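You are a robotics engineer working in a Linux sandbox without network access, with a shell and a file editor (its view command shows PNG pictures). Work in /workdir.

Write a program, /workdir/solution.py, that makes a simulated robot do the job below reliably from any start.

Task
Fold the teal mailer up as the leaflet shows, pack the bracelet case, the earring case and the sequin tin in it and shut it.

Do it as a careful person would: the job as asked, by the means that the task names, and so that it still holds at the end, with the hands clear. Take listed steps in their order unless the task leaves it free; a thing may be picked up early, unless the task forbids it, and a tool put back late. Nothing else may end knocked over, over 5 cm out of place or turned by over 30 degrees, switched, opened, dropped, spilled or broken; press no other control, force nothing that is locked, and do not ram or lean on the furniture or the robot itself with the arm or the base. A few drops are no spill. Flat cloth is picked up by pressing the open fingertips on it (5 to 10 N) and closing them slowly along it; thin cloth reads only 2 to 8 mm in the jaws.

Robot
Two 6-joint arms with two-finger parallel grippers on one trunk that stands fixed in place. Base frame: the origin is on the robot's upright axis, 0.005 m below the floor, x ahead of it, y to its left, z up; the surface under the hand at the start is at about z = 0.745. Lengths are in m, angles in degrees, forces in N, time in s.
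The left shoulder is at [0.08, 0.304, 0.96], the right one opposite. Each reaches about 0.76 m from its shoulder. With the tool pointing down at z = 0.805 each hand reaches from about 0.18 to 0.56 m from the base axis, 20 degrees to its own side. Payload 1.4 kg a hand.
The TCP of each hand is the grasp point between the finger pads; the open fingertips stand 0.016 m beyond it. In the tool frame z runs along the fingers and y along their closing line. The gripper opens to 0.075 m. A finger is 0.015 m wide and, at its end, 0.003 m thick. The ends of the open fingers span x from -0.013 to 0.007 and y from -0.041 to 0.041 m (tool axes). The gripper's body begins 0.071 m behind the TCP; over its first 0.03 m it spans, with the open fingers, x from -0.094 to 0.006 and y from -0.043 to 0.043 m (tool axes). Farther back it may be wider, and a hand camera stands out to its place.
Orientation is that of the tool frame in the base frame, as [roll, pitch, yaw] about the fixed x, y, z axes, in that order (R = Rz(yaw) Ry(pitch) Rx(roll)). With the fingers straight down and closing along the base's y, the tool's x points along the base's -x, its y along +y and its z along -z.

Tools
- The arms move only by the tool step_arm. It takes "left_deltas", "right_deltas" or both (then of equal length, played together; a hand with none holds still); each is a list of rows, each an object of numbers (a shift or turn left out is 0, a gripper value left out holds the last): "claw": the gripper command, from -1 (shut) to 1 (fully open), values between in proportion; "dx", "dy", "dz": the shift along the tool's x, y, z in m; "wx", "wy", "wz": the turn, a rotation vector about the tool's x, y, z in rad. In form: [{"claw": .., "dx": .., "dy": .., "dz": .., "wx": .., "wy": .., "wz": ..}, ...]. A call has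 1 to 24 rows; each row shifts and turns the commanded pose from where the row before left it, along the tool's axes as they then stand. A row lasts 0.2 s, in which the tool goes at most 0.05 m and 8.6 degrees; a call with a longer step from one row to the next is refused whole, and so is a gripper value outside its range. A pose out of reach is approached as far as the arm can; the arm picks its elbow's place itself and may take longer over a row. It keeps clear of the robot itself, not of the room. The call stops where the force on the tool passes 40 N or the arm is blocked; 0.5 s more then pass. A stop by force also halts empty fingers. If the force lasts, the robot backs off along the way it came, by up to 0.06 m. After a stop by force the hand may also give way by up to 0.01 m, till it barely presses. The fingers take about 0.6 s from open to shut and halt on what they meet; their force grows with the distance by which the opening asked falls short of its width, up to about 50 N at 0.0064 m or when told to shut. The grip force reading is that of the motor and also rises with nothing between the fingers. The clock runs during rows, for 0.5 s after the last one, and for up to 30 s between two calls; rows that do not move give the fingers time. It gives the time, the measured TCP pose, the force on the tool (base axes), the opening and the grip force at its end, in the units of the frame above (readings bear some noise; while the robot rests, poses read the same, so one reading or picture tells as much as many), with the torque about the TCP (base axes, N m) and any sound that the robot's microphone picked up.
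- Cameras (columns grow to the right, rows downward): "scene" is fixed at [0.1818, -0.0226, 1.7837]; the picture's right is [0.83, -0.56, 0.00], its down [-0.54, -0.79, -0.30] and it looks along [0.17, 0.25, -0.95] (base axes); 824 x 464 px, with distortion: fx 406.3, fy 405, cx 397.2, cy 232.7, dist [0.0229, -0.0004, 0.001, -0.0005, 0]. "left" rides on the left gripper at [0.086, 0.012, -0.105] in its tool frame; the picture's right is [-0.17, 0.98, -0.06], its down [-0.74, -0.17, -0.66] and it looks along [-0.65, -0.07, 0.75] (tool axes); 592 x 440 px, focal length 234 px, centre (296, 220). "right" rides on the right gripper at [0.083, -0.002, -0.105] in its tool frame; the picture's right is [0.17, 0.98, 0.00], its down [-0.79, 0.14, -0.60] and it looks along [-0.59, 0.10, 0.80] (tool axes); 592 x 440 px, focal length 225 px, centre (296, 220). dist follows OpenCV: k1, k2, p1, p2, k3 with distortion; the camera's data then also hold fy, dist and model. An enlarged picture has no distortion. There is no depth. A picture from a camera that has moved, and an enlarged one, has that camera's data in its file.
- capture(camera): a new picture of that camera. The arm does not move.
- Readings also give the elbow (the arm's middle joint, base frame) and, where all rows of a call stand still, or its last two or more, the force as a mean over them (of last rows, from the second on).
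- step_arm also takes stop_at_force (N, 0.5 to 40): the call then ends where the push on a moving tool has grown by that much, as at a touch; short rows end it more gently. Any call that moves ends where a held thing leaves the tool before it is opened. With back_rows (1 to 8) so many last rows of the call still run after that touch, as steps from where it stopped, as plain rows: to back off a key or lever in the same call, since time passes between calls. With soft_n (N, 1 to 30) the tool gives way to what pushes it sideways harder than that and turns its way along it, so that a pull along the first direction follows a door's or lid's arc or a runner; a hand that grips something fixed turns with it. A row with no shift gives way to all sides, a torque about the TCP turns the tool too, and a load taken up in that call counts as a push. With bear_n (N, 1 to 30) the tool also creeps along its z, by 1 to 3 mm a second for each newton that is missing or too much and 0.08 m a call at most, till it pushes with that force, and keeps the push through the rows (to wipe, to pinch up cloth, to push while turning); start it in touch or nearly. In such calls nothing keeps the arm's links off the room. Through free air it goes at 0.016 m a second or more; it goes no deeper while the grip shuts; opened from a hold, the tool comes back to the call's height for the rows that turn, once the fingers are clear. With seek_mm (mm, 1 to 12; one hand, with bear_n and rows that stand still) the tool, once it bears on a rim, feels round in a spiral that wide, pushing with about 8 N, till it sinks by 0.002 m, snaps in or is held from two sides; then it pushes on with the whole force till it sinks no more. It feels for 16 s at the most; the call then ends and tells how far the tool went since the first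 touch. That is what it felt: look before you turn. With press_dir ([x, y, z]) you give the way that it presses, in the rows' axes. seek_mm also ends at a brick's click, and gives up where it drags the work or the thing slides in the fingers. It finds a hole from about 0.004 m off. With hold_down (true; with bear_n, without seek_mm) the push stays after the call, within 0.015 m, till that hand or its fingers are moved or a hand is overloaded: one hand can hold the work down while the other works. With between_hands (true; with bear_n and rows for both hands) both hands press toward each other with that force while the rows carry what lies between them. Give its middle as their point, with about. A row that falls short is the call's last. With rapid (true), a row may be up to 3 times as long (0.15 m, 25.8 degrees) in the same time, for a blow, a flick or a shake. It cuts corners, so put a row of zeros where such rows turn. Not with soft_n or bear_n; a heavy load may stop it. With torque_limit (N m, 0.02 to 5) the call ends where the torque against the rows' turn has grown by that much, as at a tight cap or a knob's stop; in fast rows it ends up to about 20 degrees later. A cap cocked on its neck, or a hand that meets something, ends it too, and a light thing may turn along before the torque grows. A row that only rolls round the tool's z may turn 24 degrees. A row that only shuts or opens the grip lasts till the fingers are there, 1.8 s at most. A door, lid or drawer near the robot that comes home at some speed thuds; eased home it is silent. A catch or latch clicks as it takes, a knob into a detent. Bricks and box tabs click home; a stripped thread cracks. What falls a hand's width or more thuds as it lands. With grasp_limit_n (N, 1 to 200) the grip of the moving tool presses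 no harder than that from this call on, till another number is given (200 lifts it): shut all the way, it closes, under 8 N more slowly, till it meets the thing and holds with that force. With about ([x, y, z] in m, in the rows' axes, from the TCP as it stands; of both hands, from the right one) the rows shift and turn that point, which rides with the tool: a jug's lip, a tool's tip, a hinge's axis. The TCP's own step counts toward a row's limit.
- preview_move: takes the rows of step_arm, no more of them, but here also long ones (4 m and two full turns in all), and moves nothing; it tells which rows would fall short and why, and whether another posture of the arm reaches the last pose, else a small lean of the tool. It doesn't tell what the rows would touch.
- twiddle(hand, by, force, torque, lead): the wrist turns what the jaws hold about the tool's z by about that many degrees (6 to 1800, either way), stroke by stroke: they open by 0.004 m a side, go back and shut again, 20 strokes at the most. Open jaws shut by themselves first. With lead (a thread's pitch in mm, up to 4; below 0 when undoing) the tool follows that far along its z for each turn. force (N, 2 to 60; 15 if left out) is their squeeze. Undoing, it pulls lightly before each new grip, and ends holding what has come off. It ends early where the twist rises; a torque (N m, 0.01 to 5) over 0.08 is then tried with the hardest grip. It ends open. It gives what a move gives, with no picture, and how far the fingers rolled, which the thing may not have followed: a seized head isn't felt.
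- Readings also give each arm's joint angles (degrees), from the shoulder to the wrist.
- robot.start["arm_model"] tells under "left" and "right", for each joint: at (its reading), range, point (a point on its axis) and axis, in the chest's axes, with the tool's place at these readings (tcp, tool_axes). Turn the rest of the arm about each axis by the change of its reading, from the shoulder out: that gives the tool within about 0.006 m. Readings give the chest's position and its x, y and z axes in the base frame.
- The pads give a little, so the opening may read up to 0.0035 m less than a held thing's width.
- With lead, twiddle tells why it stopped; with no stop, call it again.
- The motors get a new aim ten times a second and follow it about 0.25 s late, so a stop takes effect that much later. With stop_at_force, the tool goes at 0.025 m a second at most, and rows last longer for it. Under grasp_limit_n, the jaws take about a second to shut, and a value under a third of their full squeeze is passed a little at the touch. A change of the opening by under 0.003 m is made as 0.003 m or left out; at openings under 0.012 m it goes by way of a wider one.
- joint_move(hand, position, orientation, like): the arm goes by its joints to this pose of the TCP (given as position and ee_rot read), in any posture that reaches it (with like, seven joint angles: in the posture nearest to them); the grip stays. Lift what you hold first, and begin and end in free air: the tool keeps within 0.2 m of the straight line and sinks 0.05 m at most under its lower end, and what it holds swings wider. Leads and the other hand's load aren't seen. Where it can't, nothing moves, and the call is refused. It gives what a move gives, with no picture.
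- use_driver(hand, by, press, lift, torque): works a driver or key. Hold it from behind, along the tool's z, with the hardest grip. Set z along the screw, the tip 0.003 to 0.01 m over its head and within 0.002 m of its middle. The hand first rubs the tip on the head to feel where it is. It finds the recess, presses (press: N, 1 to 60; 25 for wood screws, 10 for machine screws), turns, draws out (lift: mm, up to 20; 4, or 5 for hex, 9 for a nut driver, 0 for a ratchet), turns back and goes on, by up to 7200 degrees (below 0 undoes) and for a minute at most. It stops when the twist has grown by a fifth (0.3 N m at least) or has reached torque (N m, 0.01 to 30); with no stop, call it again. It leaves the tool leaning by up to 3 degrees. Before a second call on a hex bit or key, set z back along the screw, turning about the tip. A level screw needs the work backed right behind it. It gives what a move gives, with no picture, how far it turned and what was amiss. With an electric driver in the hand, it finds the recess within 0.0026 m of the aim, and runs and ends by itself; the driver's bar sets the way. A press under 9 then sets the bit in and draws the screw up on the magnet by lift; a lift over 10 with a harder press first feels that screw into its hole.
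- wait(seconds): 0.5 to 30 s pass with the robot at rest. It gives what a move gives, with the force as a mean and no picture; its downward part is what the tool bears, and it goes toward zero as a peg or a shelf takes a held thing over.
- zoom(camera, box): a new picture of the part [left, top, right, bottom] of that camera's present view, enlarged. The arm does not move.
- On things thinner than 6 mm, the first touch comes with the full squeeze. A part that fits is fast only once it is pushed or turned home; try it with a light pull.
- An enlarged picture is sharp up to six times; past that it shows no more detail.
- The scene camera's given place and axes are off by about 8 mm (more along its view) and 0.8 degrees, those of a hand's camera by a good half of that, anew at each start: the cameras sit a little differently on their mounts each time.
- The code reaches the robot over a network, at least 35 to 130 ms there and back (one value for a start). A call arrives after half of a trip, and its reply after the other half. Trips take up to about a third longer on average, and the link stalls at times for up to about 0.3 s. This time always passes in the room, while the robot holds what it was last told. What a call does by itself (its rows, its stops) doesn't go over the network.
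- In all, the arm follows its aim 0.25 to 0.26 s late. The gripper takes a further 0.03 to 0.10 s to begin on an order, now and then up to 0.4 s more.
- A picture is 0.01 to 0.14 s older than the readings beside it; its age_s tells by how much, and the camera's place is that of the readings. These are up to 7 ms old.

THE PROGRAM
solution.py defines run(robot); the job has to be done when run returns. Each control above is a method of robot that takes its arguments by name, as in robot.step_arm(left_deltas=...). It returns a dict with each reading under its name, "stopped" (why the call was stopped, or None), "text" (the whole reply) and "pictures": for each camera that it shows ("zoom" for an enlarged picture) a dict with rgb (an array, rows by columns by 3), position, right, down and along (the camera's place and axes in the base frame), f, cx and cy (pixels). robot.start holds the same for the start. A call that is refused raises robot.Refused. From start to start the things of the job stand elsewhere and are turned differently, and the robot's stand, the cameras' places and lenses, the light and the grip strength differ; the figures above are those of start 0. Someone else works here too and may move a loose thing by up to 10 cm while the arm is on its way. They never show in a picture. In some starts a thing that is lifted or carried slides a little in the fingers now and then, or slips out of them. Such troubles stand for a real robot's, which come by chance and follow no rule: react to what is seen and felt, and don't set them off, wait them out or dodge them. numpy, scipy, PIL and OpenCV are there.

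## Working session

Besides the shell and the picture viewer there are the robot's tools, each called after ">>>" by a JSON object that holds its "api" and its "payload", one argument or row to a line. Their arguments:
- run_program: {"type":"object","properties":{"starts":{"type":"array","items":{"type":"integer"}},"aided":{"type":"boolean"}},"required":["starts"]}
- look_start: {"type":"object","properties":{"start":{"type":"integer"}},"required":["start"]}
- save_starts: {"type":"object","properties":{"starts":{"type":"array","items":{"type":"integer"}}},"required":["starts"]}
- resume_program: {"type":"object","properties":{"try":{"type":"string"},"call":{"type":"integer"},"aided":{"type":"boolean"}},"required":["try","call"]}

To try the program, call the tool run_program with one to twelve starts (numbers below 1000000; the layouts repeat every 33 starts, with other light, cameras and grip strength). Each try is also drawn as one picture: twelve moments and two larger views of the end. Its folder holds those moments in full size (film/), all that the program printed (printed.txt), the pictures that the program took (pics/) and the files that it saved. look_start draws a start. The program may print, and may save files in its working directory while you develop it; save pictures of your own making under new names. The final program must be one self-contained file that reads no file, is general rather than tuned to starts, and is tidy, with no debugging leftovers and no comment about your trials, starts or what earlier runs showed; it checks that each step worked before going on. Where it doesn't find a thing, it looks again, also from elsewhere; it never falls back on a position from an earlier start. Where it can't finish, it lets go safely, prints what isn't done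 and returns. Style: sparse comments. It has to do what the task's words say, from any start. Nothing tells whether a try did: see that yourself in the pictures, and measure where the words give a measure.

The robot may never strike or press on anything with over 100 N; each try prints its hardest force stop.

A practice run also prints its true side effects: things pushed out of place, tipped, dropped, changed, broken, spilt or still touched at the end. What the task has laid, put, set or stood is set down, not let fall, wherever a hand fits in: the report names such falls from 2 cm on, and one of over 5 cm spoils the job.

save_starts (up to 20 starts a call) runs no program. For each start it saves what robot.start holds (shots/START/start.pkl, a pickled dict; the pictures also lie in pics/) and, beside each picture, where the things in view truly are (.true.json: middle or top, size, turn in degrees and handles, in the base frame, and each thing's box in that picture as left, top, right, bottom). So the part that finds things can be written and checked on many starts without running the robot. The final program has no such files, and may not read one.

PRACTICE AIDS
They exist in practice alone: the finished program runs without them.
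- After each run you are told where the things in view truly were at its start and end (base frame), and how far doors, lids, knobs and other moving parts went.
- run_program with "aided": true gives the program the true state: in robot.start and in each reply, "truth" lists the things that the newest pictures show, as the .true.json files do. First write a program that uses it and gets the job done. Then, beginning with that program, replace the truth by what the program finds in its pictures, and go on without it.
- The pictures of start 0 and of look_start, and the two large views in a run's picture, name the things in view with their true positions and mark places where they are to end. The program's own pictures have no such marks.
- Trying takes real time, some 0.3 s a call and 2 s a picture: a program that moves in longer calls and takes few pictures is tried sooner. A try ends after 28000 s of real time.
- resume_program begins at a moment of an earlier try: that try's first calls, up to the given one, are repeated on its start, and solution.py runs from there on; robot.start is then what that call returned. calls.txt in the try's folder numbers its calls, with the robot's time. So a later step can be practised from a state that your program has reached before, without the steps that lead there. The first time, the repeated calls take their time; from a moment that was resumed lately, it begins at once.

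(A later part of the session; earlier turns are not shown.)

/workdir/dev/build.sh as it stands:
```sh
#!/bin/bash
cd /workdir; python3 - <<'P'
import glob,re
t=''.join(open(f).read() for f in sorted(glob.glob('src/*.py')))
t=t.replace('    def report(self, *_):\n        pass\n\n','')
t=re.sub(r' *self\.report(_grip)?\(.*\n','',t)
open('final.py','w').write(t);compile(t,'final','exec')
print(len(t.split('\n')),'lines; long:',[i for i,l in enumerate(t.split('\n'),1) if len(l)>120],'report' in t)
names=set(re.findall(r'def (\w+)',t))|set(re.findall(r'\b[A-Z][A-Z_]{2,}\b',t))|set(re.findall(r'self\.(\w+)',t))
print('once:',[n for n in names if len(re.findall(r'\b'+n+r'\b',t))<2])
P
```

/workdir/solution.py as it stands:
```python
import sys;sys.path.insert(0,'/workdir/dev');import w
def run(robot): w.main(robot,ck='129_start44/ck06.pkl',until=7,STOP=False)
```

```bash
cd /workdir && cut -c1-220 runs/130_start44/log.txt; bash dev/build.sh
```

```text
[6] raise the back wall #114 t=0 real=0
  station 21092>6 R373,186,4
  #118 329,223,738 y-39 F=20 Ri=24 |464,0.90 e-1,4,-0
  #120 !! right hand out of reach, approached as far as the arm can: row 5 (row 5: the arm would meet the robot's body; short by 0.007 m and 0.0 degrees)
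  TROUBLE Trouble('an arm fell short') play:403<play:13<take_front:389<tow:399<station:309
  #127 329,223,738 y-39 Li=23 T=17 |334,0.90 e-0,-1,-0
  #131 329,223,738 y-39 F=20 Li=23 T=17 |635,0.93 e-0,-1,-0
  thing bracelet case [0.4 0.8 0.4]
  thing earring case [ 0.3 -0.3 -2.1]
  station 24201>7 R374,147,-4
  #135 329,223,738 y-39 F=20 Ri=24 |480,0.90 e-1,4,-0
  #143 359,161,738 y-2 F=22 Ri=24 |509,0.91 e-1,-1,0 Rbe-4
  station 0 l l
  #149 359,161,738 y-2 F=22 Li=23 T=17 |601,0.90 e-1,1,0 F+5
  #172 360,160,738 y-2 B=47 F=22 L=1 T=20 |369,0.88 e2,-3,-0 F+5 Rfe-4
  #184 !! the right forearm leant on something, up to 5 N
  #185 !! the right forearm leant on something, up to 5 N
  #189 !! the right forearm leant on something, up to 7 N
  #195 359,161,738 y-2 B=91 F=22 L=-8 Lbe=-37 Rbe=-37 T=20 |441,0.89 e2,6,0 Rbe+11
DONE #195 t=368 real=200
2188 lines; long: [] False
once: ['CHAIN_APPROX_NONE', 'TCP', 'INTER_LINEAR', 'MORPH_ELLIPSE', 'MORPH_GRADIENT', 'MORPH_CLOSE', 'CC_STAT_AREA', 'BORDER_CONSTANT', 'RETR_EXTERNAL', 'run']
```

```bash
cd /workdir && cp -r src old/src_131 && cp final.py solution.py && python3 -c "import ast;ast.parse(open('solution.py').read())" && grep -n "truth\|open(\|pickle" solution.py | head
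```

```text
(no output)
```

>>> {"api": "run_program", "payload": {
  "starts": [215,216,217,218,220,221,223,224,225,227,229,230]
}}

```text
start 215: the program ran to its end; ended at 1538 s after 790 calls; force stops 0; side effects: none; picture: runs/131_start215/film.png
truly, at the start (base frame, m): teal mailer middle [0.414, -0.06, 0.736], turned -80.0 degrees; bracelet case middle [0.499, -0.391, 0.753], turned -80.0 degrees; teal mailer inside top [0.418, -0.059, 0.738], turned -80.0 degrees; earring case middle [0.404, -0.334, 0.753], turned -128.0 degrees; sequin tin middle [0.359, -0.278, 0.753], turned 18.0 degrees; teal mailer left front ear middle [0.303, 0.045, 0.736], turned to 0.0 degrees (shut 90.0, open 0.0); teal mailer front wall middle [0.323, -0.076, 0.736], turned to 0.0 degrees (shut 90.0, open 0.0); order board middle [0.443, -0.354, 0.74], turned -125.0 degrees; teal mailer left outer wall middle [0.392, 0.068, 0.736], turned to -0.0 degrees (shut 90.0, open 0.0); teal mailer left wall top middle [0.386, 0.102, 0.736], turned to -0.0 degrees (shut 90.0, open 0.0); teal mailer left inner wall middle [0.38, 0.136, 0.736], turned to -0.0 degrees (shut 90.0, open 0.0); teal mailer right inner wall middle [0.448, -0.256, 0.736], turned to -0.0 degrees (shut 90.0, open 0.0); teal mailer right front ear middle [0.345, -0.196, 0.736], turned to 0.0 degrees (shut 90.0, open 0.0); teal mailer left back ear middle [0.484, 0.076, 0.736], turned to -0.0 degrees (shut 90.0, open 0.0); teal mailer right wall top middle [0.442, -0.222, 0.736], turned to -0.0 degrees (shut 90.0, open 0.0); teal mailer back wall middle [0.506, -0.044, 0.736], turned to -0.0 degrees (shut 90.0, open 0.0)
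truly, at the end (base frame, m): teal mailer middle [0.428, 0.067, 0.736], turned -87.0 degrees; order board middle [0.448, -0.338, 0.739], turned -129.0 degrees
truly, parts that move: teal mailer left front ear turns from 90 (shut) to 0 (open) degrees: 0 at the start, -29.1 to 149 on the way, 89.5 at the end; teal mailer front wall turns from 90 (shut) to 0 (open) degrees: 0 at the start, 0 to 149.1 on the way, 89.2 at the end; teal mailer left outer wall turns from 90 (shut) to 0 (open) degrees: -0 at the start, -0.1 to 90.4 on the way, 89.6 at the end; teal mailer left wall top turns from 90 (shut) to 0 (open) degrees: -0 at the start, -1.1 to 102.5 on the way, 88.8 at the end; teal mailer left inner wall turns from 90 (shut) to 0 (open) degrees: -0 at the start, -0.4 to 110.3 on the way, 90.6 at the end; teal mailer right inner wall turns from 90 (shut) to 0 (open) degrees: -0 at the start, -6.3 to 116.8 on the way, 87.8 at the end; teal mailer right front ear turns from 90 (shut) to 0 (open) degrees: 0 at the start, -29.1 to 151.2 on the way, 89.5 at the end; teal mailer left back ear turns from 90 (shut) to 0 (open) degrees: -0 at the start, -53.8 to 155.8 on the way, 89.6 at the end
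The mailer is packed and shut.

start 216: the program ran to its end; ended at 1488 s after 760 calls; force stops 0; side effects: none; picture: runs/131_start216/film.png
truly, at the start (base frame, m): teal mailer middle [0.359, 0.254, 0.745], turned -87.0 degrees; bracelet case middle [0.411, -0.126, 0.761], turned 160.0 degrees; teal mailer inside top [0.363, 0.254, 0.747], turned -87.0 degrees; earring case middle [0.518, -0.143, 0.761], turned -153.0 degrees; sequin tin middle [0.594, -0.106, 0.761], turned 9.0 degrees; teal mailer front wall middle [0.266, 0.25, 0.745], turned to 0.0 degrees (shut 90.0, open 0.0); teal mailer right outer wall middle [0.365, 0.124, 0.745], turned to 0.0 degrees (shut 90.0, open 0.0); teal mailer right front ear middle [0.273, 0.127, 0.745], turned to -0.0 degrees (shut 90.0, open 0.0); teal mailer back wall middle [0.452, 0.258, 0.745], turned to -0.0 degrees (shut 90.0, open 0.0); teal mailer right wall top middle [0.366, 0.089, 0.745], turned to 0.0 degrees (shut 90.0, open 0.0); teal mailer right back ear middle [0.456, 0.136, 0.745], turned to 0.0 degrees (shut 90.0, open 0.0); teal mailer left outer wall middle [0.353, 0.384, 0.745], turned to 0.0 degrees (shut 90.0, open 0.0); teal mailer left front ear middle [0.261, 0.372, 0.745], turned to -0.0 degrees (shut 90.0, open 0.0); teal mailer right inner wall middle [0.368, 0.055, 0.745], turned to 0.0 degrees (shut 90.0, open 0.0); teal mailer left back ear middle [0.445, 0.38, 0.745], turned to 0.0 degrees (shut 90.0, open 0.0); teal mailer left wall top middle [0.351, 0.419, 0.745], turned to 0.0 degrees (shut 90.0, open 0.0)
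truly, at the end (base frame, m): teal mailer middle [0.406, 0.074, 0.745], turned -78.0 degrees; order board middle [0.485, -0.132, 0.748], turned 90.0 degrees; teal mailer right wall top middle [0.425, -0.019, 0.808], turned to 91.4 degrees (shut 90.0, open 0.0); teal mailer right front ear middle [0.391, -0.026, 0.776], turned to 89.5 degrees (shut 90.0, open 0.0); teal mailer right outer wall middle [0.426, -0.023, 0.777], turned to 89.6 degrees (shut 90.0, open 0.0); teal mailer right lid wing middle [0.424, -0.012, 0.783], turned to 89.1 degrees (shut 90.0, open 0.0); teal mailer right inner wall middle [0.424, -0.016, 0.777], turned to 87.9 degrees (shut 90.0, open 0.0); polishing cloth middle [0.54, 0.762, 0.761], its own corners [[0.585, 0.842, 0.744], [0.533, 0.845, 0.751], [0.526, 0.666, 0.744], [0.623, 0.756, 0.757]], 29% lying open; teal mailer front wall middle [0.345, 0.061, 0.777], turned to 89.2 degrees (shut 90.0, open 0.0); teal mailer tuck flap middle [0.348, 0.062, 0.776], turned to 88.6 degrees (shut 90.0, open 0.0); teal mailer lid middle [0.406, 0.074, 0.806], turned to 91.0 degrees (shut 90.0, open 0.0); teal mailer left wall top middle [0.386, 0.167, 0.808], turned to 90.2 degrees (shut 90.0, open 0.0)
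truly, parts that move: teal mailer front wall turns from 90 (shut) to 0 (open) degrees: 0 at the start, 0 to 152 on the way, 89.2 at the end; teal mailer right outer wall turns from 90 (shut) to 0 (open) degrees: 0 at the start, 0 to 90.4 on the way, 89.6 at the end; teal mailer right front ear turns from 90 (shut) to 0 (open) degrees: -0 at the start, -40 to 155.9 on the way, 89.5 at the end; teal mailer back wall turns from 90 (shut) to 0 (open) degrees: -0 at the start, -0.1 to 159.9 on the way, 91.2 at the end; teal mailer right wall top turns from 90 (shut) to 0 (open) degrees: 0 at the start, -1.1 to 102.7 on the way, 91.4 at the end; teal mailer right back ear turns from 90 (shut) to 0 (open) degrees: 0 at the start, -73.7 to 157 on the way, 89.5 at the end; teal mailer left outer wall turns from 90 (shut) to 0 (open) degrees: 0 at the start, -0.1 to 90.4 on the way, 89.6 at the end; teal mailer left front ear turns from 90 (shut) to 0 (open) degrees: -0 at the start, -40 to 152.4 on the way, 89.5 at the end
The mailer is packed and shut.

start 217: the program ran to its end; ended at 1456 s after 766 calls; force stops 0; side effects: none; picture: runs/131_start217/film.png
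truly, at the start (base frame, m): teal mailer middle [0.329, 0.14, 0.735], turned -123.0 degrees; bracelet case middle [0.511, -0.142, 0.751], turned 4.0 degrees; teal mailer inside top [0.333, 0.138, 0.736], turned -123.0 degrees; earring case middle [0.403, -0.164, 0.751], turned -33.0 degrees; sequin tin middle [0.325, -0.138, 0.751], turned 105.0 degrees; order board middle [0.422, -0.151, 0.738], turned -89.0 degrees; teal mailer right lid wing middle [0.425, -0.053, 0.735], turned to 0.0 degrees (shut 90.0, open 0.0); teal mailer right back ear middle [0.339, -0.012, 0.735], turned to 0.0 degrees (shut 90.0, open 0.0); teal mailer right inner wall middle [0.221, -0.026, 0.735], turned to 0.0 degrees (shut 90.0, open 0.0); teal mailer right wall top middle [0.239, 0.002, 0.735], turned to 0.0 degrees (shut 90.0, open 0.0); teal mailer right front ear middle [0.186, 0.088, 0.735], turned to -0.0 degrees (shut 90.0, open 0.0); teal mailer right outer wall middle [0.258, 0.031, 0.735], turned to 0.0 degrees (shut 90.0, open 0.0); teal mailer front wall middle [0.252, 0.191, 0.735], turned to 0.0 degrees (shut 90.0, open 0.0); teal mailer lid middle [0.484, 0.04, 0.735], turned to 0.0 degrees (shut 90.0, open 0.0); teal mailer tuck flap middle [0.558, -0.008, 0.735], turned to -0.0 degrees (shut 90.0, open 0.0); teal mailer back wall middle [0.408, 0.09, 0.735], turned to -0.0 degrees (shut 90.0, open 0.0)
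truly, at the end (base frame, m): teal mailer middle [0.404, 0.082, 0.735], turned -84.0 degrees; order board middle [0.422, -0.15, 0.738], turned -89.0 degrees; polishing cloth middle [0.484, 0.749, 0.751], its own corners [[0.531, 0.829, 0.734], [0.479, 0.833, 0.741], [0.468, 0.654, 0.734], [0.567, 0.742, 0.746]], 29% lying open; teal mailer right wall top middle [0.414, -0.013, 0.798], turned to 89.5 degrees (shut 90.0, open 0.0); teal mailer right front ear middle [0.38, -0.016, 0.765], turned to 89.5 degrees (shut 90.0, open 0.0); teal mailer right outer wall middle [0.414, -0.016, 0.766], turned to 89.6 degrees (shut 90.0, open 0.0); teal mailer right inner wall middle [0.414, -0.009, 0.767], turned to 89.8 degrees (shut 90.0, open 0.0); teal mailer right lid wing middle [0.413, -0.003, 0.772], turned to 93.9 degrees (shut 90.0, open 0.0); teal mailer left wall top middle [0.395, 0.177, 0.798], turned to 88.4 degrees (shut 90.0, open 0.0); teal mailer front wall middle [0.343, 0.075, 0.766], turned to 89.2 degrees (shut 90.0, open 0.0); teal mailer left outer wall middle [0.394, 0.18, 0.766], turned to 89.6 degrees (shut 90.0, open 0.0); teal mailer left front ear middle [0.36, 0.173, 0.765], turned to 89.5 degrees (shut 90.0, open 0.0); teal mailer tuck flap middle [0.346, 0.076, 0.765], turned to 88.6 degrees (shut 90.0, open 0.0); teal mailer lid middle [0.405, 0.082, 0.795], turned to 91.0 degrees (shut 90.0, open 0.0)
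truly, parts that move: teal mailer right lid wing turns from 90 (shut) to 0 (open) degrees: 0 at the start, 0 to 172 on the way, 93.9 at the end; teal mailer right back ear turns from 90 (shut) to 0 (open) degrees: 0 at the start, -59.2 to 155.1 on the way, 89.5 at the end; teal mailer right inner wall turns from 90 (shut) to 0 (open) degrees: 0 at the start, -5.8 to 121 on the way, 89.8 at the end; teal mailer right wall top turns from 90 (shut) to 0 (open) degrees: 0 at the start, 0 to 105.3 on the way, 89.5 at the end; teal mailer right front ear turns from 90 (shut) to 0 (open) degrees: -0 at the start, -31.6 to 153.4 on the way, 89.5 at the end; teal mailer right outer wall turns from 90 (shut) to 0 (open) degrees: 0 at the start, -0.4 to 90.4 on the way, 89.6 at the end; teal mailer front wall turns from 90 (shut) to 0 (open) degrees: 0 at the start, 0 to 149.8 on the way, 89.2 at the end; teal mailer lid turns from 90 (shut) to 0 (open) degrees: 0 at the start, -26.7 to 91 on the way, 91 at the end
The mailer is packed and shut.

start 218: the program ran to its end; ended at 1608 s after 815 calls; force stops 0; side effects: none; picture: runs/131_start218/film.png
truly, at the start (base frame, m): teal mailer middle [0.462, 0.245, 0.741], turned -101.0 degrees; bracelet case middle [0.347, -0.081, 0.757], turned 102.0 degrees; teal mailer inside top [0.466, 0.245, 0.743], turned -101.0 degrees; earring case middle [0.437, -0.071, 0.757], turned -99.0 degrees; sequin tin middle [0.544, -0.061, 0.757], turned -10.0 degrees; teal mailer front wall middle [0.371, 0.263, 0.741], turned to 0.0 degrees (shut 90.0, open 0.0); teal mailer right front ear middle [0.349, 0.143, 0.741], turned to -0.0 degrees (shut 90.0, open 0.0); teal mailer left front ear middle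 [0.396, 0.383, 0.741], turned to -0.0 degrees (shut 90.0, open 0.0); order board middle [0.426, -0.067, 0.744], turned 100.0 degrees; teal mailer right outer wall middle [0.437, 0.118, 0.741], turned to 0.0 degrees (shut 90.0, open 0.0); teal mailer left outer wall middle [0.488, 0.373, 0.741], turned to 0.0 degrees (shut 90.0, open 0.0); teal mailer right wall top middle [0.43, 0.084, 0.741], turned to 0.0 degrees (shut 90.0, open 0.0); teal mailer right inner wall middle [0.424, 0.05, 0.741], turned to 0.0 degrees (shut 90.0, open 0.0); teal mailer left wall top middle [0.495, 0.407, 0.741], turned to 0.0 degrees (shut 90.0, open 0.0); teal mailer back wall middle [0.554, 0.227, 0.741], turned to -0.0 degrees (shut 90.0, open 0.0); teal mailer left inner wall middle [0.501, 0.441, 0.741], turned to 0.0 degrees (shut 90.0, open 0.0)
truly, at the end (base frame, m): teal mailer middle [0.391, 0.121, 0.741], turned -73.0 degrees; order board middle [0.426, -0.066, 0.744], turned 100.0 degrees; teal mailer right front ear middle [0.386, 0.019, 0.772], turned to 89.5 degrees (shut 90.0, open 0.0); teal mailer right wall top middle [0.419, 0.03, 0.804], turned to 90.6 degrees (shut 90.0, open 0.0); teal mailer right outer wall middle [0.42, 0.026, 0.773], turned to 89.6 degrees (shut 90.0, open 0.0); teal mailer right inner wall middle [0.418, 0.033, 0.773], turned to 88.7 degrees (shut 90.0, open 0.0); teal mailer right lid wing middle [0.417, 0.038, 0.778], turned to 91.1 degrees (shut 90.0, open 0.0); teal mailer left wall top middle [0.362, 0.211, 0.804], turned to 88.7 degrees (shut 90.0, open 0.0); teal mailer left outer wall middle [0.361, 0.215, 0.773], turned to 89.6 degrees (shut 90.0, open 0.0); teal mailer left front ear middle [0.33, 0.201, 0.772], turned to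 89.5 degrees (shut 90.0, open 0.0); teal mailer left inner wall middle [0.364, 0.208, 0.773], turned to 90.6 degrees (shut 90.0, open 0.0); teal mailer left lid wing middle [0.366, 0.202, 0.778], turned to 94.7 degrees (shut 90.0, open 0.0)
truly, parts that move: teal mailer front wall turns from 90 (shut) to 0 (open) degrees: 0 at the start, 0 to 151.3 on the way, 89.2 at the end; teal mailer right front ear turns from 90 (shut) to 0 (open) degrees: -0 at the start, -37.8 to 151.7 on the way, 89.5 at the end; teal mailer left front ear turns from 90 (shut) to 0 (open) degrees: -0 at the start, -37.8 to 155.1 on the way, 89.5 at the end; teal mailer right outer wall turns from 90 (shut) to 0 (open) degrees: 0 at the start, -0.1 to 90.4 on the way, 89.6 at the end; teal mailer left outer wall turns from 90 (shut) to 0 (open) degrees: 0 at the start, -0.1 to 90.4 on the way, 89.6 at the end; teal mailer right wall top turns from 90 (shut) to 0 (open) degrees: 0 at the start, -1.2 to 105.6 on the way, 90.6 at the end; teal mailer right inner wall turns from 90 (shut) to 0 (open) degrees: 0 at the start, -4.9 to 111.2 on the way, 88.7 at the end; teal mailer left wall top turns from 90 (shut) to 0 (open) degrees: 0 at the start, -0.2 to 100.9 on the way, 88.7 at the end
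The mailer is packed and shut.

start 220: the program ran to its end; ended at 1533 s after 769 calls; force stops 0; side effects: none; picture: runs/131_start220/film.png
truly, at the start (base frame, m): teal mailer middle [0.428, 0.252, 0.741], turned -101.0 degrees; bracelet case middle [0.55, -0.058, 0.757], turned 6.0 degrees; teal mailer inside top [0.432, 0.252, 0.743], turned -101.0 degrees; earring case middle [0.449, -0.055, 0.757], turned 164.0 degrees; sequin tin middle [0.362, -0.089, 0.757], turned 165.0 degrees; teal mailer front wall middle [0.337, 0.269, 0.741], turned to 0.0 degrees (shut 90.0, open 0.0); teal mailer right front ear middle [0.316, 0.149, 0.741], turned to -0.0 degrees (shut 90.0, open 0.0); teal mailer right outer wall middle [0.404, 0.124, 0.741], turned to 0.0 degrees (shut 90.0, open 0.0); teal mailer right inner wall middle [0.392, 0.056, 0.741], turned to 0.0 degrees (shut 90.0, open 0.0); teal mailer right wall top middle [0.398, 0.09, 0.741], turned to 0.0 degrees (shut 90.0, open 0.0); teal mailer left front ear middle [0.36, 0.389, 0.741], turned to -0.0 degrees (shut 90.0, open 0.0); teal mailer back wall middle [0.52, 0.235, 0.741], turned to -0.0 degrees (shut 90.0, open 0.0); teal mailer left outer wall middle [0.452, 0.38, 0.741], turned to 0.0 degrees (shut 90.0, open 0.0); teal mailer right back ear middle [0.496, 0.115, 0.741], turned to 0.0 degrees (shut 90.0, open 0.0); order board middle [0.484, -0.078, 0.744], turned -92.0 degrees; teal mailer left wall top middle [0.458, 0.414, 0.741], turned to 0.0 degrees (shut 90.0, open 0.0)
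truly, at the end (base frame, m): teal mailer middle [0.342, 0.097, 0.741], turned -87.0 degrees; bracelet case middle [0.55, -0.058, 0.757], turned 6.0 degrees; teal mailer inside top [0.346, 0.097, 0.743], turned -87.0 degrees; earring case middle [0.449, -0.055, 0.757], turned 164.0 degrees; sequin tin middle [0.362, -0.089, 0.757], turned 165.0 degrees; teal mailer right wall top middle [0.349, -0.041, 0.794], turned to 32.1 degrees (shut 90.0, open 0.0); teal mailer right inner wall middle [0.348, -0.013, 0.811], turned to 71.3 degrees (shut 90.0, open 0.0); teal mailer right lid wing middle [0.436, -0.009, 0.862], turned to 0.1 degrees (shut 90.0, open 0.0); teal mailer left inner wall middle [0.333, 0.293, 0.754], turned to 23.4 degrees (shut 90.0, open 0.0); teal mailer right outer wall middle [0.348, -0.021, 0.766], turned to 51.5 degrees (shut 90.0, open 0.0); teal mailer right front ear middle [0.312, -0.001, 0.772], turned to 86.3 degrees (shut 90.0, open 0.0); teal mailer right back ear middle [0.385, 0.001, 0.775], turned to 82.9 degrees (shut 90.0, open 0.0); teal mailer left wall top middle [0.334, 0.262, 0.741], turned to 0.2 degrees (shut 90.0, open 0.0); order board middle [0.484, -0.078, 0.744], turned -92.0 degrees; teal mailer left lid wing middle [0.425, 0.211, 0.862], turned to 0.1 degrees (shut 90.0, open 0.0); teal mailer left outer wall middle [0.336, 0.227, 0.741], turned to 0.1 degrees (shut 90.0, open 0.0)
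truly, parts that move: teal mailer front wall turns from 90 (shut) to 0 (open) degrees: 0 at the start, 0 to 152.8 on the way, 89.1 at the end; teal mailer right front ear turns from 90 (shut) to 0 (open) degrees: -0 at the start, -43.3 to 154.2 on the way, 86.3 at the end; teal mailer right outer wall turns from 90 (shut) to 0 (open) degrees: 0 at the start, 0 to 90.5 on the way, 51.5 at the end; teal mailer right inner wall turns from 90 (shut) to 0 (open) degrees: 0 at the start, -2.1 to 123 on the way, 71.3 at the end; teal mailer right wall top turns from 90 (shut) to 0 (open) degrees: 0 at the start, -0.9 to 101.3 on the way, 32.1 at the end; teal mailer left front ear turns from 90 (shut) to 0 (open) degrees: -0 at the start, -43.3 to 153.9 on the way, 81.9 at the end; teal mailer back wall turns from 90 (shut) to 0 (open) degrees: -0 at the start, -0.3 to 157.9 on the way, 82.8 at the end; teal mailer left outer wall turns from 90 (shut) to 0 (open) degrees: 0 at the start, -0.1 to 2.2 on the way, 0.1 at the end
Not done: lock the right wall, lock the left wall, press the right wall home, press the left wall home, pack the bracelet case, pack the earring case, pack the sequin tin, fold the right wing, fold the left wing, fold the tuck flap, shut the lid.

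start 221: the program ran to its end; ended at 1665 s after 851 calls; force stops 0; side effects: none; picture: runs/131_start221/film.png
truly, at the start (base frame, m): teal mailer middle [0.469, 0.121, 0.746], turned -75.0 degrees; bracelet case middle [0.538, -0.29, 0.762], turned -44.0 degrees; teal mailer inside top [0.473, 0.122, 0.747], turned -75.0 degrees; earring case middle [0.416, -0.265, 0.762], turned 103.0 degrees; sequin tin middle [0.33, -0.278, 0.762], turned -166.0 degrees; teal mailer front wall middle [0.379, 0.098, 0.746], turned to 0.0 degrees (shut 90.0, open 0.0); teal mailer left front ear middle [0.349, 0.216, 0.746], turned to -0.0 degrees (shut 90.0, open 0.0); teal mailer right front ear middle [0.411, -0.021, 0.746], turned to -0.0 degrees (shut 90.0, open 0.0); order board middle [0.459, -0.277, 0.749], turned -100.0 degrees; teal mailer left outer wall middle [0.436, 0.247, 0.746], turned to 0.0 degrees (shut 90.0, open 0.0); teal mailer right outer wall middle [0.501, -0.005, 0.746], turned to 0.0 degrees (shut 90.0, open 0.0); teal mailer left wall top middle [0.427, 0.281, 0.746], turned to 0.0 degrees (shut 90.0, open 0.0); teal mailer right wall top middle [0.51, -0.039, 0.746], turned to 0.0 degrees (shut 90.0, open 0.0); teal mailer right inner wall middle [0.519, -0.072, 0.746], turned to 0.0 degrees (shut 90.0, open 0.0); teal mailer left inner wall middle [0.419, 0.314, 0.746], turned to 0.0 degrees (shut 90.0, open 0.0); teal mailer back wall middle [0.559, 0.144, 0.746], turned to -0.0 degrees (shut 90.0, open 0.0)
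truly, at the end (base frame, m): teal mailer middle [0.415, 0.09, 0.746], turned -89.0 degrees; order board middle [0.46, -0.277, 0.749], turned -100.0 degrees; teal mailer left wall top middle [0.414, 0.185, 0.809], turned to 88.9 degrees (shut 90.0, open 0.0); teal mailer left front ear middle [0.379, 0.185, 0.776], turned to 89.5 degrees (shut 90.0, open 0.0); teal mailer left outer wall middle [0.414, 0.188, 0.778], turned to 89.6 degrees (shut 90.0, open 0.0)
truly, parts that move: teal mailer front wall turns from 90 (shut) to 0 (open) degrees: 0 at the start, 0 to 153.4 on the way, 89.2 at the end; teal mailer left front ear turns from 90 (shut) to 0 (open) degrees: -0 at the start, -44.7 to 157.1 on the way, 89.5 at the end; teal mailer right front ear turns from 90 (shut) to 0 (open) degrees: -0 at the start, -44.7 to 154.4 on the way, 89.5 at the end; teal mailer left outer wall turns from 90 (shut) to 0 (open) degrees: 0 at the start, -0.1 to 90.4 on the way, 89.6 at the end; teal mailer right outer wall turns from 90 (shut) to 0 (open) degrees: 0 at the start, -0.1 to 90.4 on the way, 89.6 at the end; teal mailer left wall top turns from 90 (shut) to 0 (open) degrees: 0 at the start, -1.1 to 103.5 on the way, 88.9 at the end; teal mailer right wall top turns from 90 (shut) to 0 (open) degrees: 0 at the start, 0 to 101.3 on the way, 93.4 at the end; teal mailer right inner wall turns from 90 (shut) to 0 (open) degrees: 0 at the start, -2.9 to 110.3 on the way, 85.9 at the end
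The mailer is packed and shut.

start 223: the program ran to its end; ended at 1551 s after 826 calls; force stops 0; side effects: none; picture: runs/131_start223/film.png
truly, at the start (base frame, m): teal mailer middle [0.413, 0.279, 0.748], turned -125.0 degrees; bracelet case middle [0.558, -0.04, 0.764], turned -39.0 degrees; teal mailer inside top [0.416, 0.276, 0.75], turned -125.0 degrees; earring case middle [0.465, -0.018, 0.764], turned 59.0 degrees; sequin tin middle [0.369, -0.036, 0.764], turned 58.0 degrees; teal mailer right front ear middle [0.267, 0.232, 0.748], turned to -0.0 degrees (shut 90.0, open 0.0); teal mailer right outer wall middle [0.338, 0.173, 0.748], turned to 0.0 degrees (shut 90.0, open 0.0); teal mailer right wall top middle [0.317, 0.144, 0.748], turned to 0.0 degrees (shut 90.0, open 0.0); teal mailer front wall middle [0.337, 0.333, 0.748], turned to 0.0 degrees (shut 90.0, open 0.0); teal mailer right inner wall middle [0.297, 0.117, 0.748], turned to 0.0 degrees (shut 90.0, open 0.0); teal mailer right back ear middle [0.417, 0.126, 0.748], turned to 0.0 degrees (shut 90.0, open 0.0); teal mailer back wall middle [0.489, 0.225, 0.748], turned to -0.0 degrees (shut 90.0, open 0.0); order board middle [0.478, -0.032, 0.751], turned -96.0 degrees; teal mailer left front ear middle [0.409, 0.432, 0.748], turned to -0.0 degrees (shut 90.0, open 0.0); teal mailer left outer wall middle [0.488, 0.385, 0.748], turned to 0.0 degrees (shut 90.0, open 0.0); teal mailer right lid wing middle [0.5, 0.081, 0.748], turned to 0.0 degrees (shut 90.0, open 0.0)
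truly, at the end (base frame, m): teal mailer middle [0.384, 0.166, 0.748], turned -77.0 degrees; teal mailer left wall top middle [0.363, 0.259, 0.811], turned to 88.9 degrees (shut 90.0, open 0.0); teal mailer left outer wall middle [0.362, 0.262, 0.78], turned to 89.6 degrees (shut 90.0, open 0.0); teal mailer left front ear middle [0.329, 0.251, 0.779], turned to 89.5 degrees (shut 90.0, open 0.0); teal mailer left lid wing middle [0.365, 0.25, 0.785], turned to 93.5 degrees (shut 90.0, open 0.0); order board middle [0.48, -0.031, 0.751], turned -96.0 degrees; teal mailer right wall top middle [0.406, 0.073, 0.811], turned to 88.9 degrees (shut 90.0, open 0.0); teal mailer right front ear middle [0.372, 0.066, 0.779], turned to 89.5 degrees (shut 90.0, open 0.0); teal mailer lid middle [0.384, 0.166, 0.809], turned to 91.0 degrees (shut 90.0, open 0.0); teal mailer right outer wall middle [0.406, 0.07, 0.78], turned to 89.6 degrees (shut 90.0, open 0.0)
truly, parts that move: teal mailer right front ear turns from 90 (shut) to 0 (open) degrees: -0 at the start, -26.3 to 153.8 on the way, 89.5 at the end; teal mailer right outer wall turns from 90 (shut) to 0 (open) degrees: 0 at the start, 0 to 90.4 on the way, 89.6 at the end; teal mailer right wall top turns from 90 (shut) to 0 (open) degrees: 0 at the start, -1.9 to 101.4 on the way, 88.9 at the end; teal mailer front wall turns from 90 (shut) to 0 (open) degrees: 0 at the start, 0 to 148.2 on the way, 89.2 at the end; teal mailer right inner wall turns from 90 (shut) to 0 (open) degrees: 0 at the start, 0 to 117.7 on the way, 90.5 at the end; teal mailer right back ear turns from 90 (shut) to 0 (open) degrees: 0 at the start, -58.2 to 153.4 on the way, 89.5 at the end; teal mailer back wall turns from 90 (shut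) to 0 (open) degrees: -0 at the start, -0.2 to 155.1 on the way, 91.2 at the end; teal mailer left front ear turns from 90 (shut) to 0 (open) degrees: -0 at the start, -26.3 to 154.4 on the way, 89.5 at the end
While trying to lock the right wall: the jaws missed the card.
The mailer is packed and shut.

start 224: the program ran to its end; ended at 1442 s after 766 calls; force stops 0; side effects: none; picture: runs/131_start224/film.png
truly, at the start (base frame, m): teal mailer middle [0.327, 0.155, 0.741], turned -90.0 degrees; bracelet case middle [0.367, -0.185, 0.757], turned 157.0 degrees; teal mailer inside top [0.331, 0.155, 0.743], turned -90.0 degrees; earring case middle [0.464, -0.226, 0.757], turned 80.0 degrees; sequin tin middle [0.534, -0.235, 0.757], turned -91.0 degrees; order board middle [0.419, -0.226, 0.744], turned 73.0 degrees; teal mailer right inner wall middle [0.329, -0.044, 0.741], turned to 0.0 degrees (shut 90.0, open 0.0); teal mailer right wall top middle [0.328, -0.01, 0.741], turned to 0.0 degrees (shut 90.0, open 0.0); teal mailer front wall middle [0.235, 0.154, 0.741], turned to 0.0 degrees (shut 90.0, open 0.0); teal mailer back wall middle [0.42, 0.156, 0.741], turned to -0.0 degrees (shut 90.0, open 0.0); teal mailer right outer wall middle [0.328, 0.025, 0.741], turned to 0.0 degrees (shut 90.0, open 0.0); teal mailer right front ear middle [0.236, 0.032, 0.741], turned to -0.0 degrees (shut 90.0, open 0.0); teal mailer right back ear middle [0.42, 0.033, 0.741], turned to 0.0 degrees (shut 90.0, open 0.0); teal mailer left outer wall middle [0.326, 0.285, 0.741], turned to 0.0 degrees (shut 90.0, open 0.0); teal mailer left front ear middle [0.235, 0.277, 0.741], turned to -0.0 degrees (shut 90.0, open 0.0); teal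 mailer left back ear middle [0.418, 0.278, 0.741], turned to 0.0 degrees (shut 90.0, open 0.0)
truly, at the end (base frame, m): teal mailer middle [0.423, 0.097, 0.741], turned -87.0 degrees; order board middle [0.419, -0.226, 0.744], turned 73.0 degrees; polishing cloth middle [0.464, 0.716, 0.757], its own corners [[0.51, 0.796, 0.74], [0.458, 0.8, 0.748], [0.447, 0.621, 0.74], [0.547, 0.709, 0.753]], 29% lying open; teal mailer left wall top middle [0.418, 0.192, 0.804], turned to 89.7 degrees (shut 90.0, open 0.0); teal mailer right wall top middle [0.428, 0.001, 0.804], turned to 89.9 degrees (shut 90.0, open 0.0); teal mailer left front ear middle [0.384, 0.19, 0.772], turned to 89.5 degrees (shut 90.0, open 0.0); teal mailer right front ear middle [0.394, 0.0, 0.772], turned to 89.5 degrees (shut 90.0, open 0.0); teal mailer left outer wall middle [0.418, 0.195, 0.773], turned to 89.6 degrees (shut 90.0, open 0.0); teal mailer right outer wall middle [0.428, -0.002, 0.773], turned to 89.6 degrees (shut 90.0, open 0.0); teal mailer left lid wing middle [0.419, 0.182, 0.779], turned to 93.7 degrees (shut 90.0, open 0.0); teal mailer right inner wall middle [0.428, 0.005, 0.773], turned to 89.4 degrees (shut 90.0, open 0.0); teal mailer right lid wing middle [0.428, 0.011, 0.779], turned to 93.1 degrees (shut 90.0, open 0.0)
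truly, parts that move: teal mailer right inner wall turns from 90 (shut) to 0 (open) degrees: 0 at the start, -2.7 to 110.9 on the way, 89.4 at the end; teal mailer right wall top turns from 90 (shut) to 0 (open) degrees: 0 at the start, -0.6 to 104.2 on the way, 89.9 at the end; teal mailer front wall turns from 90 (shut) to 0 (open) degrees: 0 at the start, 0 to 149.5 on the way, 89.2 at the end; teal mailer back wall turns from 90 (shut) to 0 (open) degrees: -0 at the start, -0.1 to 157.5 on the way, 91.2 at the end; teal mailer right outer wall turns from 90 (shut) to 0 (open) degrees: 0 at the start, 0 to 90.4 on the way, 89.6 at the end; teal mailer right front ear turns from 90 (shut) to 0 (open) degrees: -0 at the start, -30.4 to 154.2 on the way, 89.5 at the end; teal mailer right back ear turns from 90 (shut) to 0 (open) degrees: 0 at the start, -65.6 to 157.5 on the way, 89.5 at the end; teal mailer left outer wall turns from 90 (shut) to 0 (open) degrees: 0 at the start, -0.1 to 90.4 on the way, 89.6 at the end
The mailer is packed and shut.

start 225: the program ran to its end; ended at 1620 s after 812 calls; force stops 0; side effects: none; picture: runs/131_start225/film.png
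truly, at the start (base frame, m): teal mailer middle [0.375, 0.022, 0.735], turned -96.0 degrees; bracelet case middle [0.425, -0.367, 0.751], turned -1.0 degrees; teal mailer inside top [0.379, 0.022, 0.736], turned -96.0 degrees; earring case middle [0.359, -0.309, 0.751], turned -159.0 degrees; sequin tin middle [0.28, -0.254, 0.751], turned -113.0 degrees; teal mailer front wall middle [0.283, 0.031, 0.735], turned to 0.0 degrees (shut 90.0, open 0.0); order board middle [0.372, -0.324, 0.738], turned -126.0 degrees; teal mailer left front ear middle [0.296, 0.153, 0.735], turned to -0.0 degrees (shut 90.0, open 0.0); teal mailer right front ear middle [0.272, -0.091, 0.735], turned to -0.0 degrees (shut 90.0, open 0.0); teal mailer right inner wall middle [0.356, -0.176, 0.735], turned to 0.0 degrees (shut 90.0, open 0.0); teal mailer left outer wall middle [0.388, 0.152, 0.735], turned to 0.0 degrees (shut 90.0, open 0.0); teal mailer right wall top middle [0.359, -0.142, 0.735], turned to 0.0 degrees (shut 90.0, open 0.0); teal mailer right outer wall middle [0.363, -0.107, 0.735], turned to 0.0 degrees (shut 90.0, open 0.0); teal mailer left wall top middle [0.391, 0.186, 0.735], turned to 0.0 degrees (shut 90.0, open 0.0); teal mailer back wall middle [0.468, 0.013, 0.735], turned to -0.0 degrees (shut 90.0, open 0.0); teal mailer left inner wall middle [0.395, 0.221, 0.735], turned to 0.0 degrees (shut 90.0, open 0.0)
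truly, at the end (base frame, m): teal mailer middle [0.416, 0.087, 0.735], turned -86.0 degrees; order board middle [0.372, -0.324, 0.738], turned -126.0 degrees; teal mailer left wall top middle [0.41, 0.182, 0.798], turned to 87.8 degrees (shut 90.0, open 0.0); teal mailer left front ear middle [0.375, 0.18, 0.766], turned to 89.5 degrees (shut 90.0, open 0.0); teal mailer left outer wall middle [0.409, 0.186, 0.767], turned to 89.6 degrees (shut 90.0, open 0.0)
truly, parts that move: teal mailer front wall turns from 90 (shut) to 0 (open) degrees: 0 at the start, 0 to 153.3 on the way, 89.2 at the end; teal mailer left front ear turns from 90 (shut) to 0 (open) degrees: -0 at the start, -44 to 155.6 on the way, 89.5 at the end; teal mailer right front ear turns from 90 (shut) to 0 (open) degrees: -0 at the start, -44 to 154.6 on the way, 89.5 at the end; teal mailer right inner wall turns from 90 (shut) to 0 (open) degrees: 0 at the start, -0.9 to 110.4 on the way, 89.8 at the end; teal mailer left outer wall turns from 90 (shut) to 0 (open) degrees: 0 at the start, -0.1 to 90.4 on the way, 89.6 at the end; teal mailer right wall top turns from 90 (shut) to 0 (open) degrees: 0 at the start, -0.1 to 97.8 on the way, 89.5 at the end; teal mailer right outer wall turns from 90 (shut) to 0 (open) degrees: 0 at the start, -0.1 to 90.4 on the way, 89.6 at the end; teal mailer left wall top turns from 90 (shut) to 0 (open) degrees: 0 at the start, -0.5 to 102.6 on the way, 87.8 at the end
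While trying to start the tuck flap: stopped in row 1 (right hand): the held thing left the tool; the commanded pose is now the measured one.
The mailer is packed and shut.

start 227: the program ran to its end; ended at 1505 s after 795 calls; force stops 0; side effects: none; picture: runs/131_start227/film.png
truly, at the start (base frame, m): teal mailer middle [0.358, 0.163, 0.736], turned -54.0 degrees; bracelet case middle [0.528, -0.131, 0.752], turned 20.0 degrees; teal mailer inside top [0.361, 0.165, 0.738], turned -54.0 degrees; earring case middle [0.42, -0.105, 0.752], turned -37.0 degrees; sequin tin middle [0.334, -0.126, 0.752], turned 75.0 degrees; teal mailer back wall middle [0.433, 0.218, 0.736], turned to -0.0 degrees (shut 90.0, open 0.0); teal mailer left outer wall middle [0.281, 0.267, 0.736], turned to 0.0 degrees (shut 90.0, open 0.0); teal mailer front wall middle [0.283, 0.107, 0.736], turned to 0.0 degrees (shut 90.0, open 0.0); teal mailer left back ear middle [0.359, 0.315, 0.736], turned to 0.0 degrees (shut 90.0, open 0.0); teal mailer left wall top middle [0.26, 0.295, 0.736], turned to 0.0 degrees (shut 90.0, open 0.0); teal mailer left front ear middle [0.211, 0.206, 0.736], turned to -0.0 degrees (shut 90.0, open 0.0); teal mailer left inner wall middle [0.239, 0.323, 0.736], turned to 0.0 degrees (shut 90.0, open 0.0); teal mailer right outer wall middle [0.435, 0.058, 0.736], turned to 0.0 degrees (shut 90.0, open 0.0); teal mailer right back ear middle [0.504, 0.119, 0.736], turned to 0.0 degrees (shut 90.0, open 0.0); teal mailer lid middle [0.506, 0.272, 0.736], turned to -0.0 degrees (shut 90.0, open 0.0); teal mailer right front ear middle [0.357, 0.01, 0.736], turned to -0.0 degrees (shut 90.0, open 0.0)
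truly, at the end (base frame, m): teal mailer middle [0.419, 0.088, 0.736], turned -77.0 degrees; order board middle [0.439, -0.116, 0.739], turned -91.0 degrees; polishing cloth middle [0.434, 0.799, 0.753], its own corners [[0.474, 0.882, 0.736], [0.422, 0.881, 0.743], [0.425, 0.703, 0.736], [0.517, 0.798, 0.748]], 29% lying open; teal mailer right front ear middle [0.406, -0.012, 0.767], turned to 89.5 degrees (shut 90.0, open 0.0); teal mailer right wall top middle [0.439, -0.005, 0.799], turned to 90.7 degrees (shut 90.0, open 0.0); teal mailer right outer wall middle [0.44, -0.008, 0.768], turned to 89.6 degrees (shut 90.0, open 0.0); teal mailer right inner wall middle [0.438, -0.001, 0.768], turned to 88.6 degrees (shut 90.0, open 0.0); teal mailer right lid wing middle [0.437, 0.005, 0.774], turned to 93.4 degrees (shut 90.0, open 0.0); teal mailer left wall top middle [0.398, 0.181, 0.8], turned to 88.7 degrees (shut 90.0, open 0.0); teal mailer front wall middle [0.358, 0.075, 0.768], turned to 89.2 degrees (shut 90.0, open 0.0); teal mailer tuck flap middle [0.361, 0.075, 0.767], turned to 88.6 degrees (shut 90.0, open 0.0); teal mailer left outer wall middle [0.397, 0.184, 0.768], turned to 89.6 degrees (shut 90.0, open 0.0); teal mailer left front ear middle [0.364, 0.173, 0.767], turned to 89.5 degrees (shut 90.0, open 0.0); teal mailer left inner wall middle [0.399, 0.177, 0.769], turned to 90.6 degrees (shut 90.0, open 0.0); teal mailer left lid wing middle [0.4, 0.173, 0.774], turned to 89.1 degrees (shut 90.0, open 0.0); teal mailer lid middle [0.419, 0.088, 0.797], turned to 91.0 degrees (shut 90.0, open 0.0)
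truly, parts that move: teal mailer back wall turns from 90 (shut) to 0 (open) degrees: -0 at the start, -0 to 152.8 on the way, 91.2 at the end; teal mailer left outer wall turns from 90 (shut) to 0 (open) degrees: 0 at the start, -0.1 to 90.4 on the way, 89.6 at the end; teal mailer front wall turns from 90 (shut) to 0 (open) degrees: 0 at the start, 0 to 154 on the way, 89.2 at the end; teal mailer left back ear turns from 90 (shut) to 0 (open) degrees: 0 at the start, -50.3 to 154.7 on the way, 89.6 at the end; teal mailer left wall top turns from 90 (shut) to 0 (open) degrees: 0 at the start, -0.7 to 103.7 on the way, 88.7 at the end; teal mailer left front ear turns from 90 (shut) to 0 (open) degrees: -0 at the start, -47.5 to 152.9 on the way, 89.5 at the end; teal mailer left inner wall turns from 90 (shut) to 0 (open) degrees: 0 at the start, -2 to 111.2 on the way, 90.6 at the end; teal mailer right outer wall turns from 90 (shut) to 0 (open) degrees: 0 at the start, -0.1 to 90.4 on the way, 89.6 at the end
While trying to pack the earring case: the earring case has moved.
The mailer is packed and shut.

start 229: the program ran to its end; ended at 1526 s after 779 calls; force stops 0; side effects: none; picture: runs/131_start229/film.png
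truly, at the start (base frame, m): teal mailer middle [0.403, 0.079, 0.732], turned -108.0 degrees; bracelet case middle [0.464, -0.286, 0.748], turned 151.0 degrees; teal mailer inside top [0.407, 0.078, 0.734], turned -108.0 degrees; earring case middle [0.365, -0.242, 0.748], turned -115.0 degrees; sequin tin middle [0.281, -0.215, 0.748], turned 130.0 degrees; teal mailer front wall middle [0.315, 0.108, 0.732], turned to 0.0 degrees (shut 90.0, open 0.0); teal mailer right front ear middle [0.278, -0.008, 0.732], turned to -0.0 degrees (shut 90.0, open 0.0); teal mailer right inner wall middle [0.34, -0.11, 0.732], turned to 0.0 degrees (shut 90.0, open 0.0); order board middle [0.376, -0.254, 0.735], turned -123.0 degrees; teal mailer right outer wall middle [0.362, -0.044, 0.732], turned to 0.0 degrees (shut 90.0, open 0.0); teal mailer right wall top middle [0.351, -0.077, 0.732], turned to 0.0 degrees (shut 90.0, open 0.0); teal mailer left front ear middle [0.355, 0.224, 0.732], turned to -0.0 degrees (shut 90.0, open 0.0); teal mailer back wall middle [0.492, 0.05, 0.732], turned to -0.0 degrees (shut 90.0, open 0.0); teal mailer right back ear middle [0.452, -0.066, 0.732], turned to 0.0 degrees (shut 90.0, open 0.0); teal mailer left outer wall middle [0.444, 0.202, 0.732], turned to 0.0 degrees (shut 90.0, open 0.0); teal mailer left wall top middle [0.455, 0.236, 0.732], turned to 0.0 degrees (shut 90.0, open 0.0)
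truly, at the end (base frame, m): teal mailer middle [0.411, 0.079, 0.732], turned -88.0 degrees; order board middle [0.376, -0.254, 0.735], turned -123.0 degrees; polishing cloth middle [0.667, 0.626, 0.748], its own corners [[0.734, 0.689, 0.731], [0.685, 0.708, 0.738], [0.625, 0.539, 0.731], [0.745, 0.596, 0.744]], 29% lying open; teal mailer left wall top middle [0.407, 0.174, 0.795], turned to 89.6 degrees (shut 90.0, open 0.0); teal mailer left front ear middle [0.373, 0.173, 0.763], turned to 89.5 degrees (shut 90.0, open 0.0); teal mailer left outer wall middle [0.407, 0.177, 0.764], turned to 89.6 degrees (shut 90.0, open 0.0); teal mailer left lid wing middle [0.408, 0.164, 0.769], turned to 93.5 degrees (shut 90.0, open 0.0)
truly, parts that move: teal mailer front wall turns from 90 (shut) to 0 (open) degrees: 0 at the start, 0 to 149.3 on the way, 89.2 at the end; teal mailer right front ear turns from 90 (shut) to 0 (open) degrees: -0 at the start, -29.7 to 153.7 on the way, 89.5 at the end; teal mailer right inner wall turns from 90 (shut) to 0 (open) degrees: 0 at the start, -0.1 to 119.8 on the way, 91.3 at the end; teal mailer right outer wall turns from 90 (shut) to 0 (open) degrees: 0 at the start, 0 to 90.4 on the way, 89.6 at the end; teal mailer right wall top turns from 90 (shut) to 0 (open) degrees: 0 at the start, -0.2 to 97.7 on the way, 88 at the end; teal mailer left front ear turns from 90 (shut) to 0 (open) degrees: -0 at the start, -29.7 to 151.6 on the way, 89.5 at the end; teal mailer back wall turns from 90 (shut) to 0 (open) degrees: -0 at the start, -0.2 to 153.2 on the way, 91.2 at the end; teal mailer right back ear turns from 90 (shut) to 0 (open) degrees: 0 at the start, -51.1 to 157.4 on the way, 89.5 at the end
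While trying to pack the bracelet case: the bracelet case is not in the jaws.
The mailer is packed and shut.

start 230: the program ran to its end; ended at 1414 s after 745 calls; force stops 0; side effects: none; picture: runs/131_start230/film.png
truly, at the start (base frame, m): teal mailer middle [0.434, -0.034, 0.744], turned -84.0 degrees; bracelet case middle [0.372, -0.341, 0.76], turned -158.0 degrees; teal mailer inside top [0.438, -0.033, 0.745], turned -84.0 degrees; earring case middle [0.472, -0.32, 0.76], turned 134.0 degrees; sequin tin middle [0.552, -0.334, 0.76], turned 106.0 degrees; teal mailer left front ear middle [0.329, 0.078, 0.744], turned to -0.0 degrees (shut 90.0, open 0.0); teal mailer front wall middle [0.341, -0.044, 0.744], turned to 0.0 degrees (shut 90.0, open 0.0); order board middle [0.436, -0.33, 0.747], turned 94.0 degrees; teal mailer left outer wall middle [0.419, 0.096, 0.744], turned to 0.0 degrees (shut 90.0, open 0.0); teal mailer left wall top middle [0.416, 0.13, 0.744], turned to 0.0 degrees (shut 90.0, open 0.0); teal mailer right front ear middle [0.356, -0.165, 0.744], turned to -0.0 degrees (shut 90.0, open 0.0); teal mailer right inner wall middle [0.455, -0.232, 0.744], turned to 0.0 degrees (shut 90.0, open 0.0); teal mailer left inner wall middle [0.412, 0.164, 0.744], turned to 0.0 degrees (shut 90.0, open 0.0); teal mailer right wall top middle [0.452, -0.198, 0.744], turned to 0.0 degrees (shut 90.0, open 0.0); teal mailer right outer wall middle [0.448, -0.163, 0.744], turned to 0.0 degrees (shut 90.0, open 0.0); teal mailer left back ear middle [0.511, 0.098, 0.744], turned to 0.0 degrees (shut 90.0, open 0.0)
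truly, at the end (base frame, m): teal mailer middle [0.44, 0.061, 0.744], turned -87.0 degrees; order board middle [0.437, -0.33, 0.747], turned 94.0 degrees
truly, parts that move: teal mailer left front ear turns from 90 (shut) to 0 (open) degrees: -0 at the start, -29.5 to 156.4 on the way, 89.5 at the end; teal mailer front wall turns from 90 (shut) to 0 (open) degrees: 0 at the start, 0 to 149.2 on the way, 89.2 at the end; teal mailer left outer wall turns from 90 (shut) to 0 (open) degrees: 0 at the start, -0.1 to 90.4 on the way, 89.6 at the end; teal mailer left wall top turns from 90 (shut) to 0 (open) degrees: 0 at the start, -0.2 to 96.7 on the way, 88.4 at the end; teal mailer right front ear turns from 90 (shut) to 0 (open) degrees: -0 at the start, -29.5 to 155.5 on the way, 89.5 at the end; teal mailer right inner wall turns from 90 (shut) to 0 (open) degrees: 0 at the start, -5.1 to 112.1 on the way, 86.4 at the end; teal mailer left inner wall turns from 90 (shut) to 0 (open) degrees: 0 at the start, -1.5 to 111.1 on the way, 91 at the end; teal mailer right wall top turns from 90 (shut) to 0 (open) degrees: 0 at the start, -0.8 to 104.8 on the way, 92.9 at the end
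The mailer is packed and shut.
```

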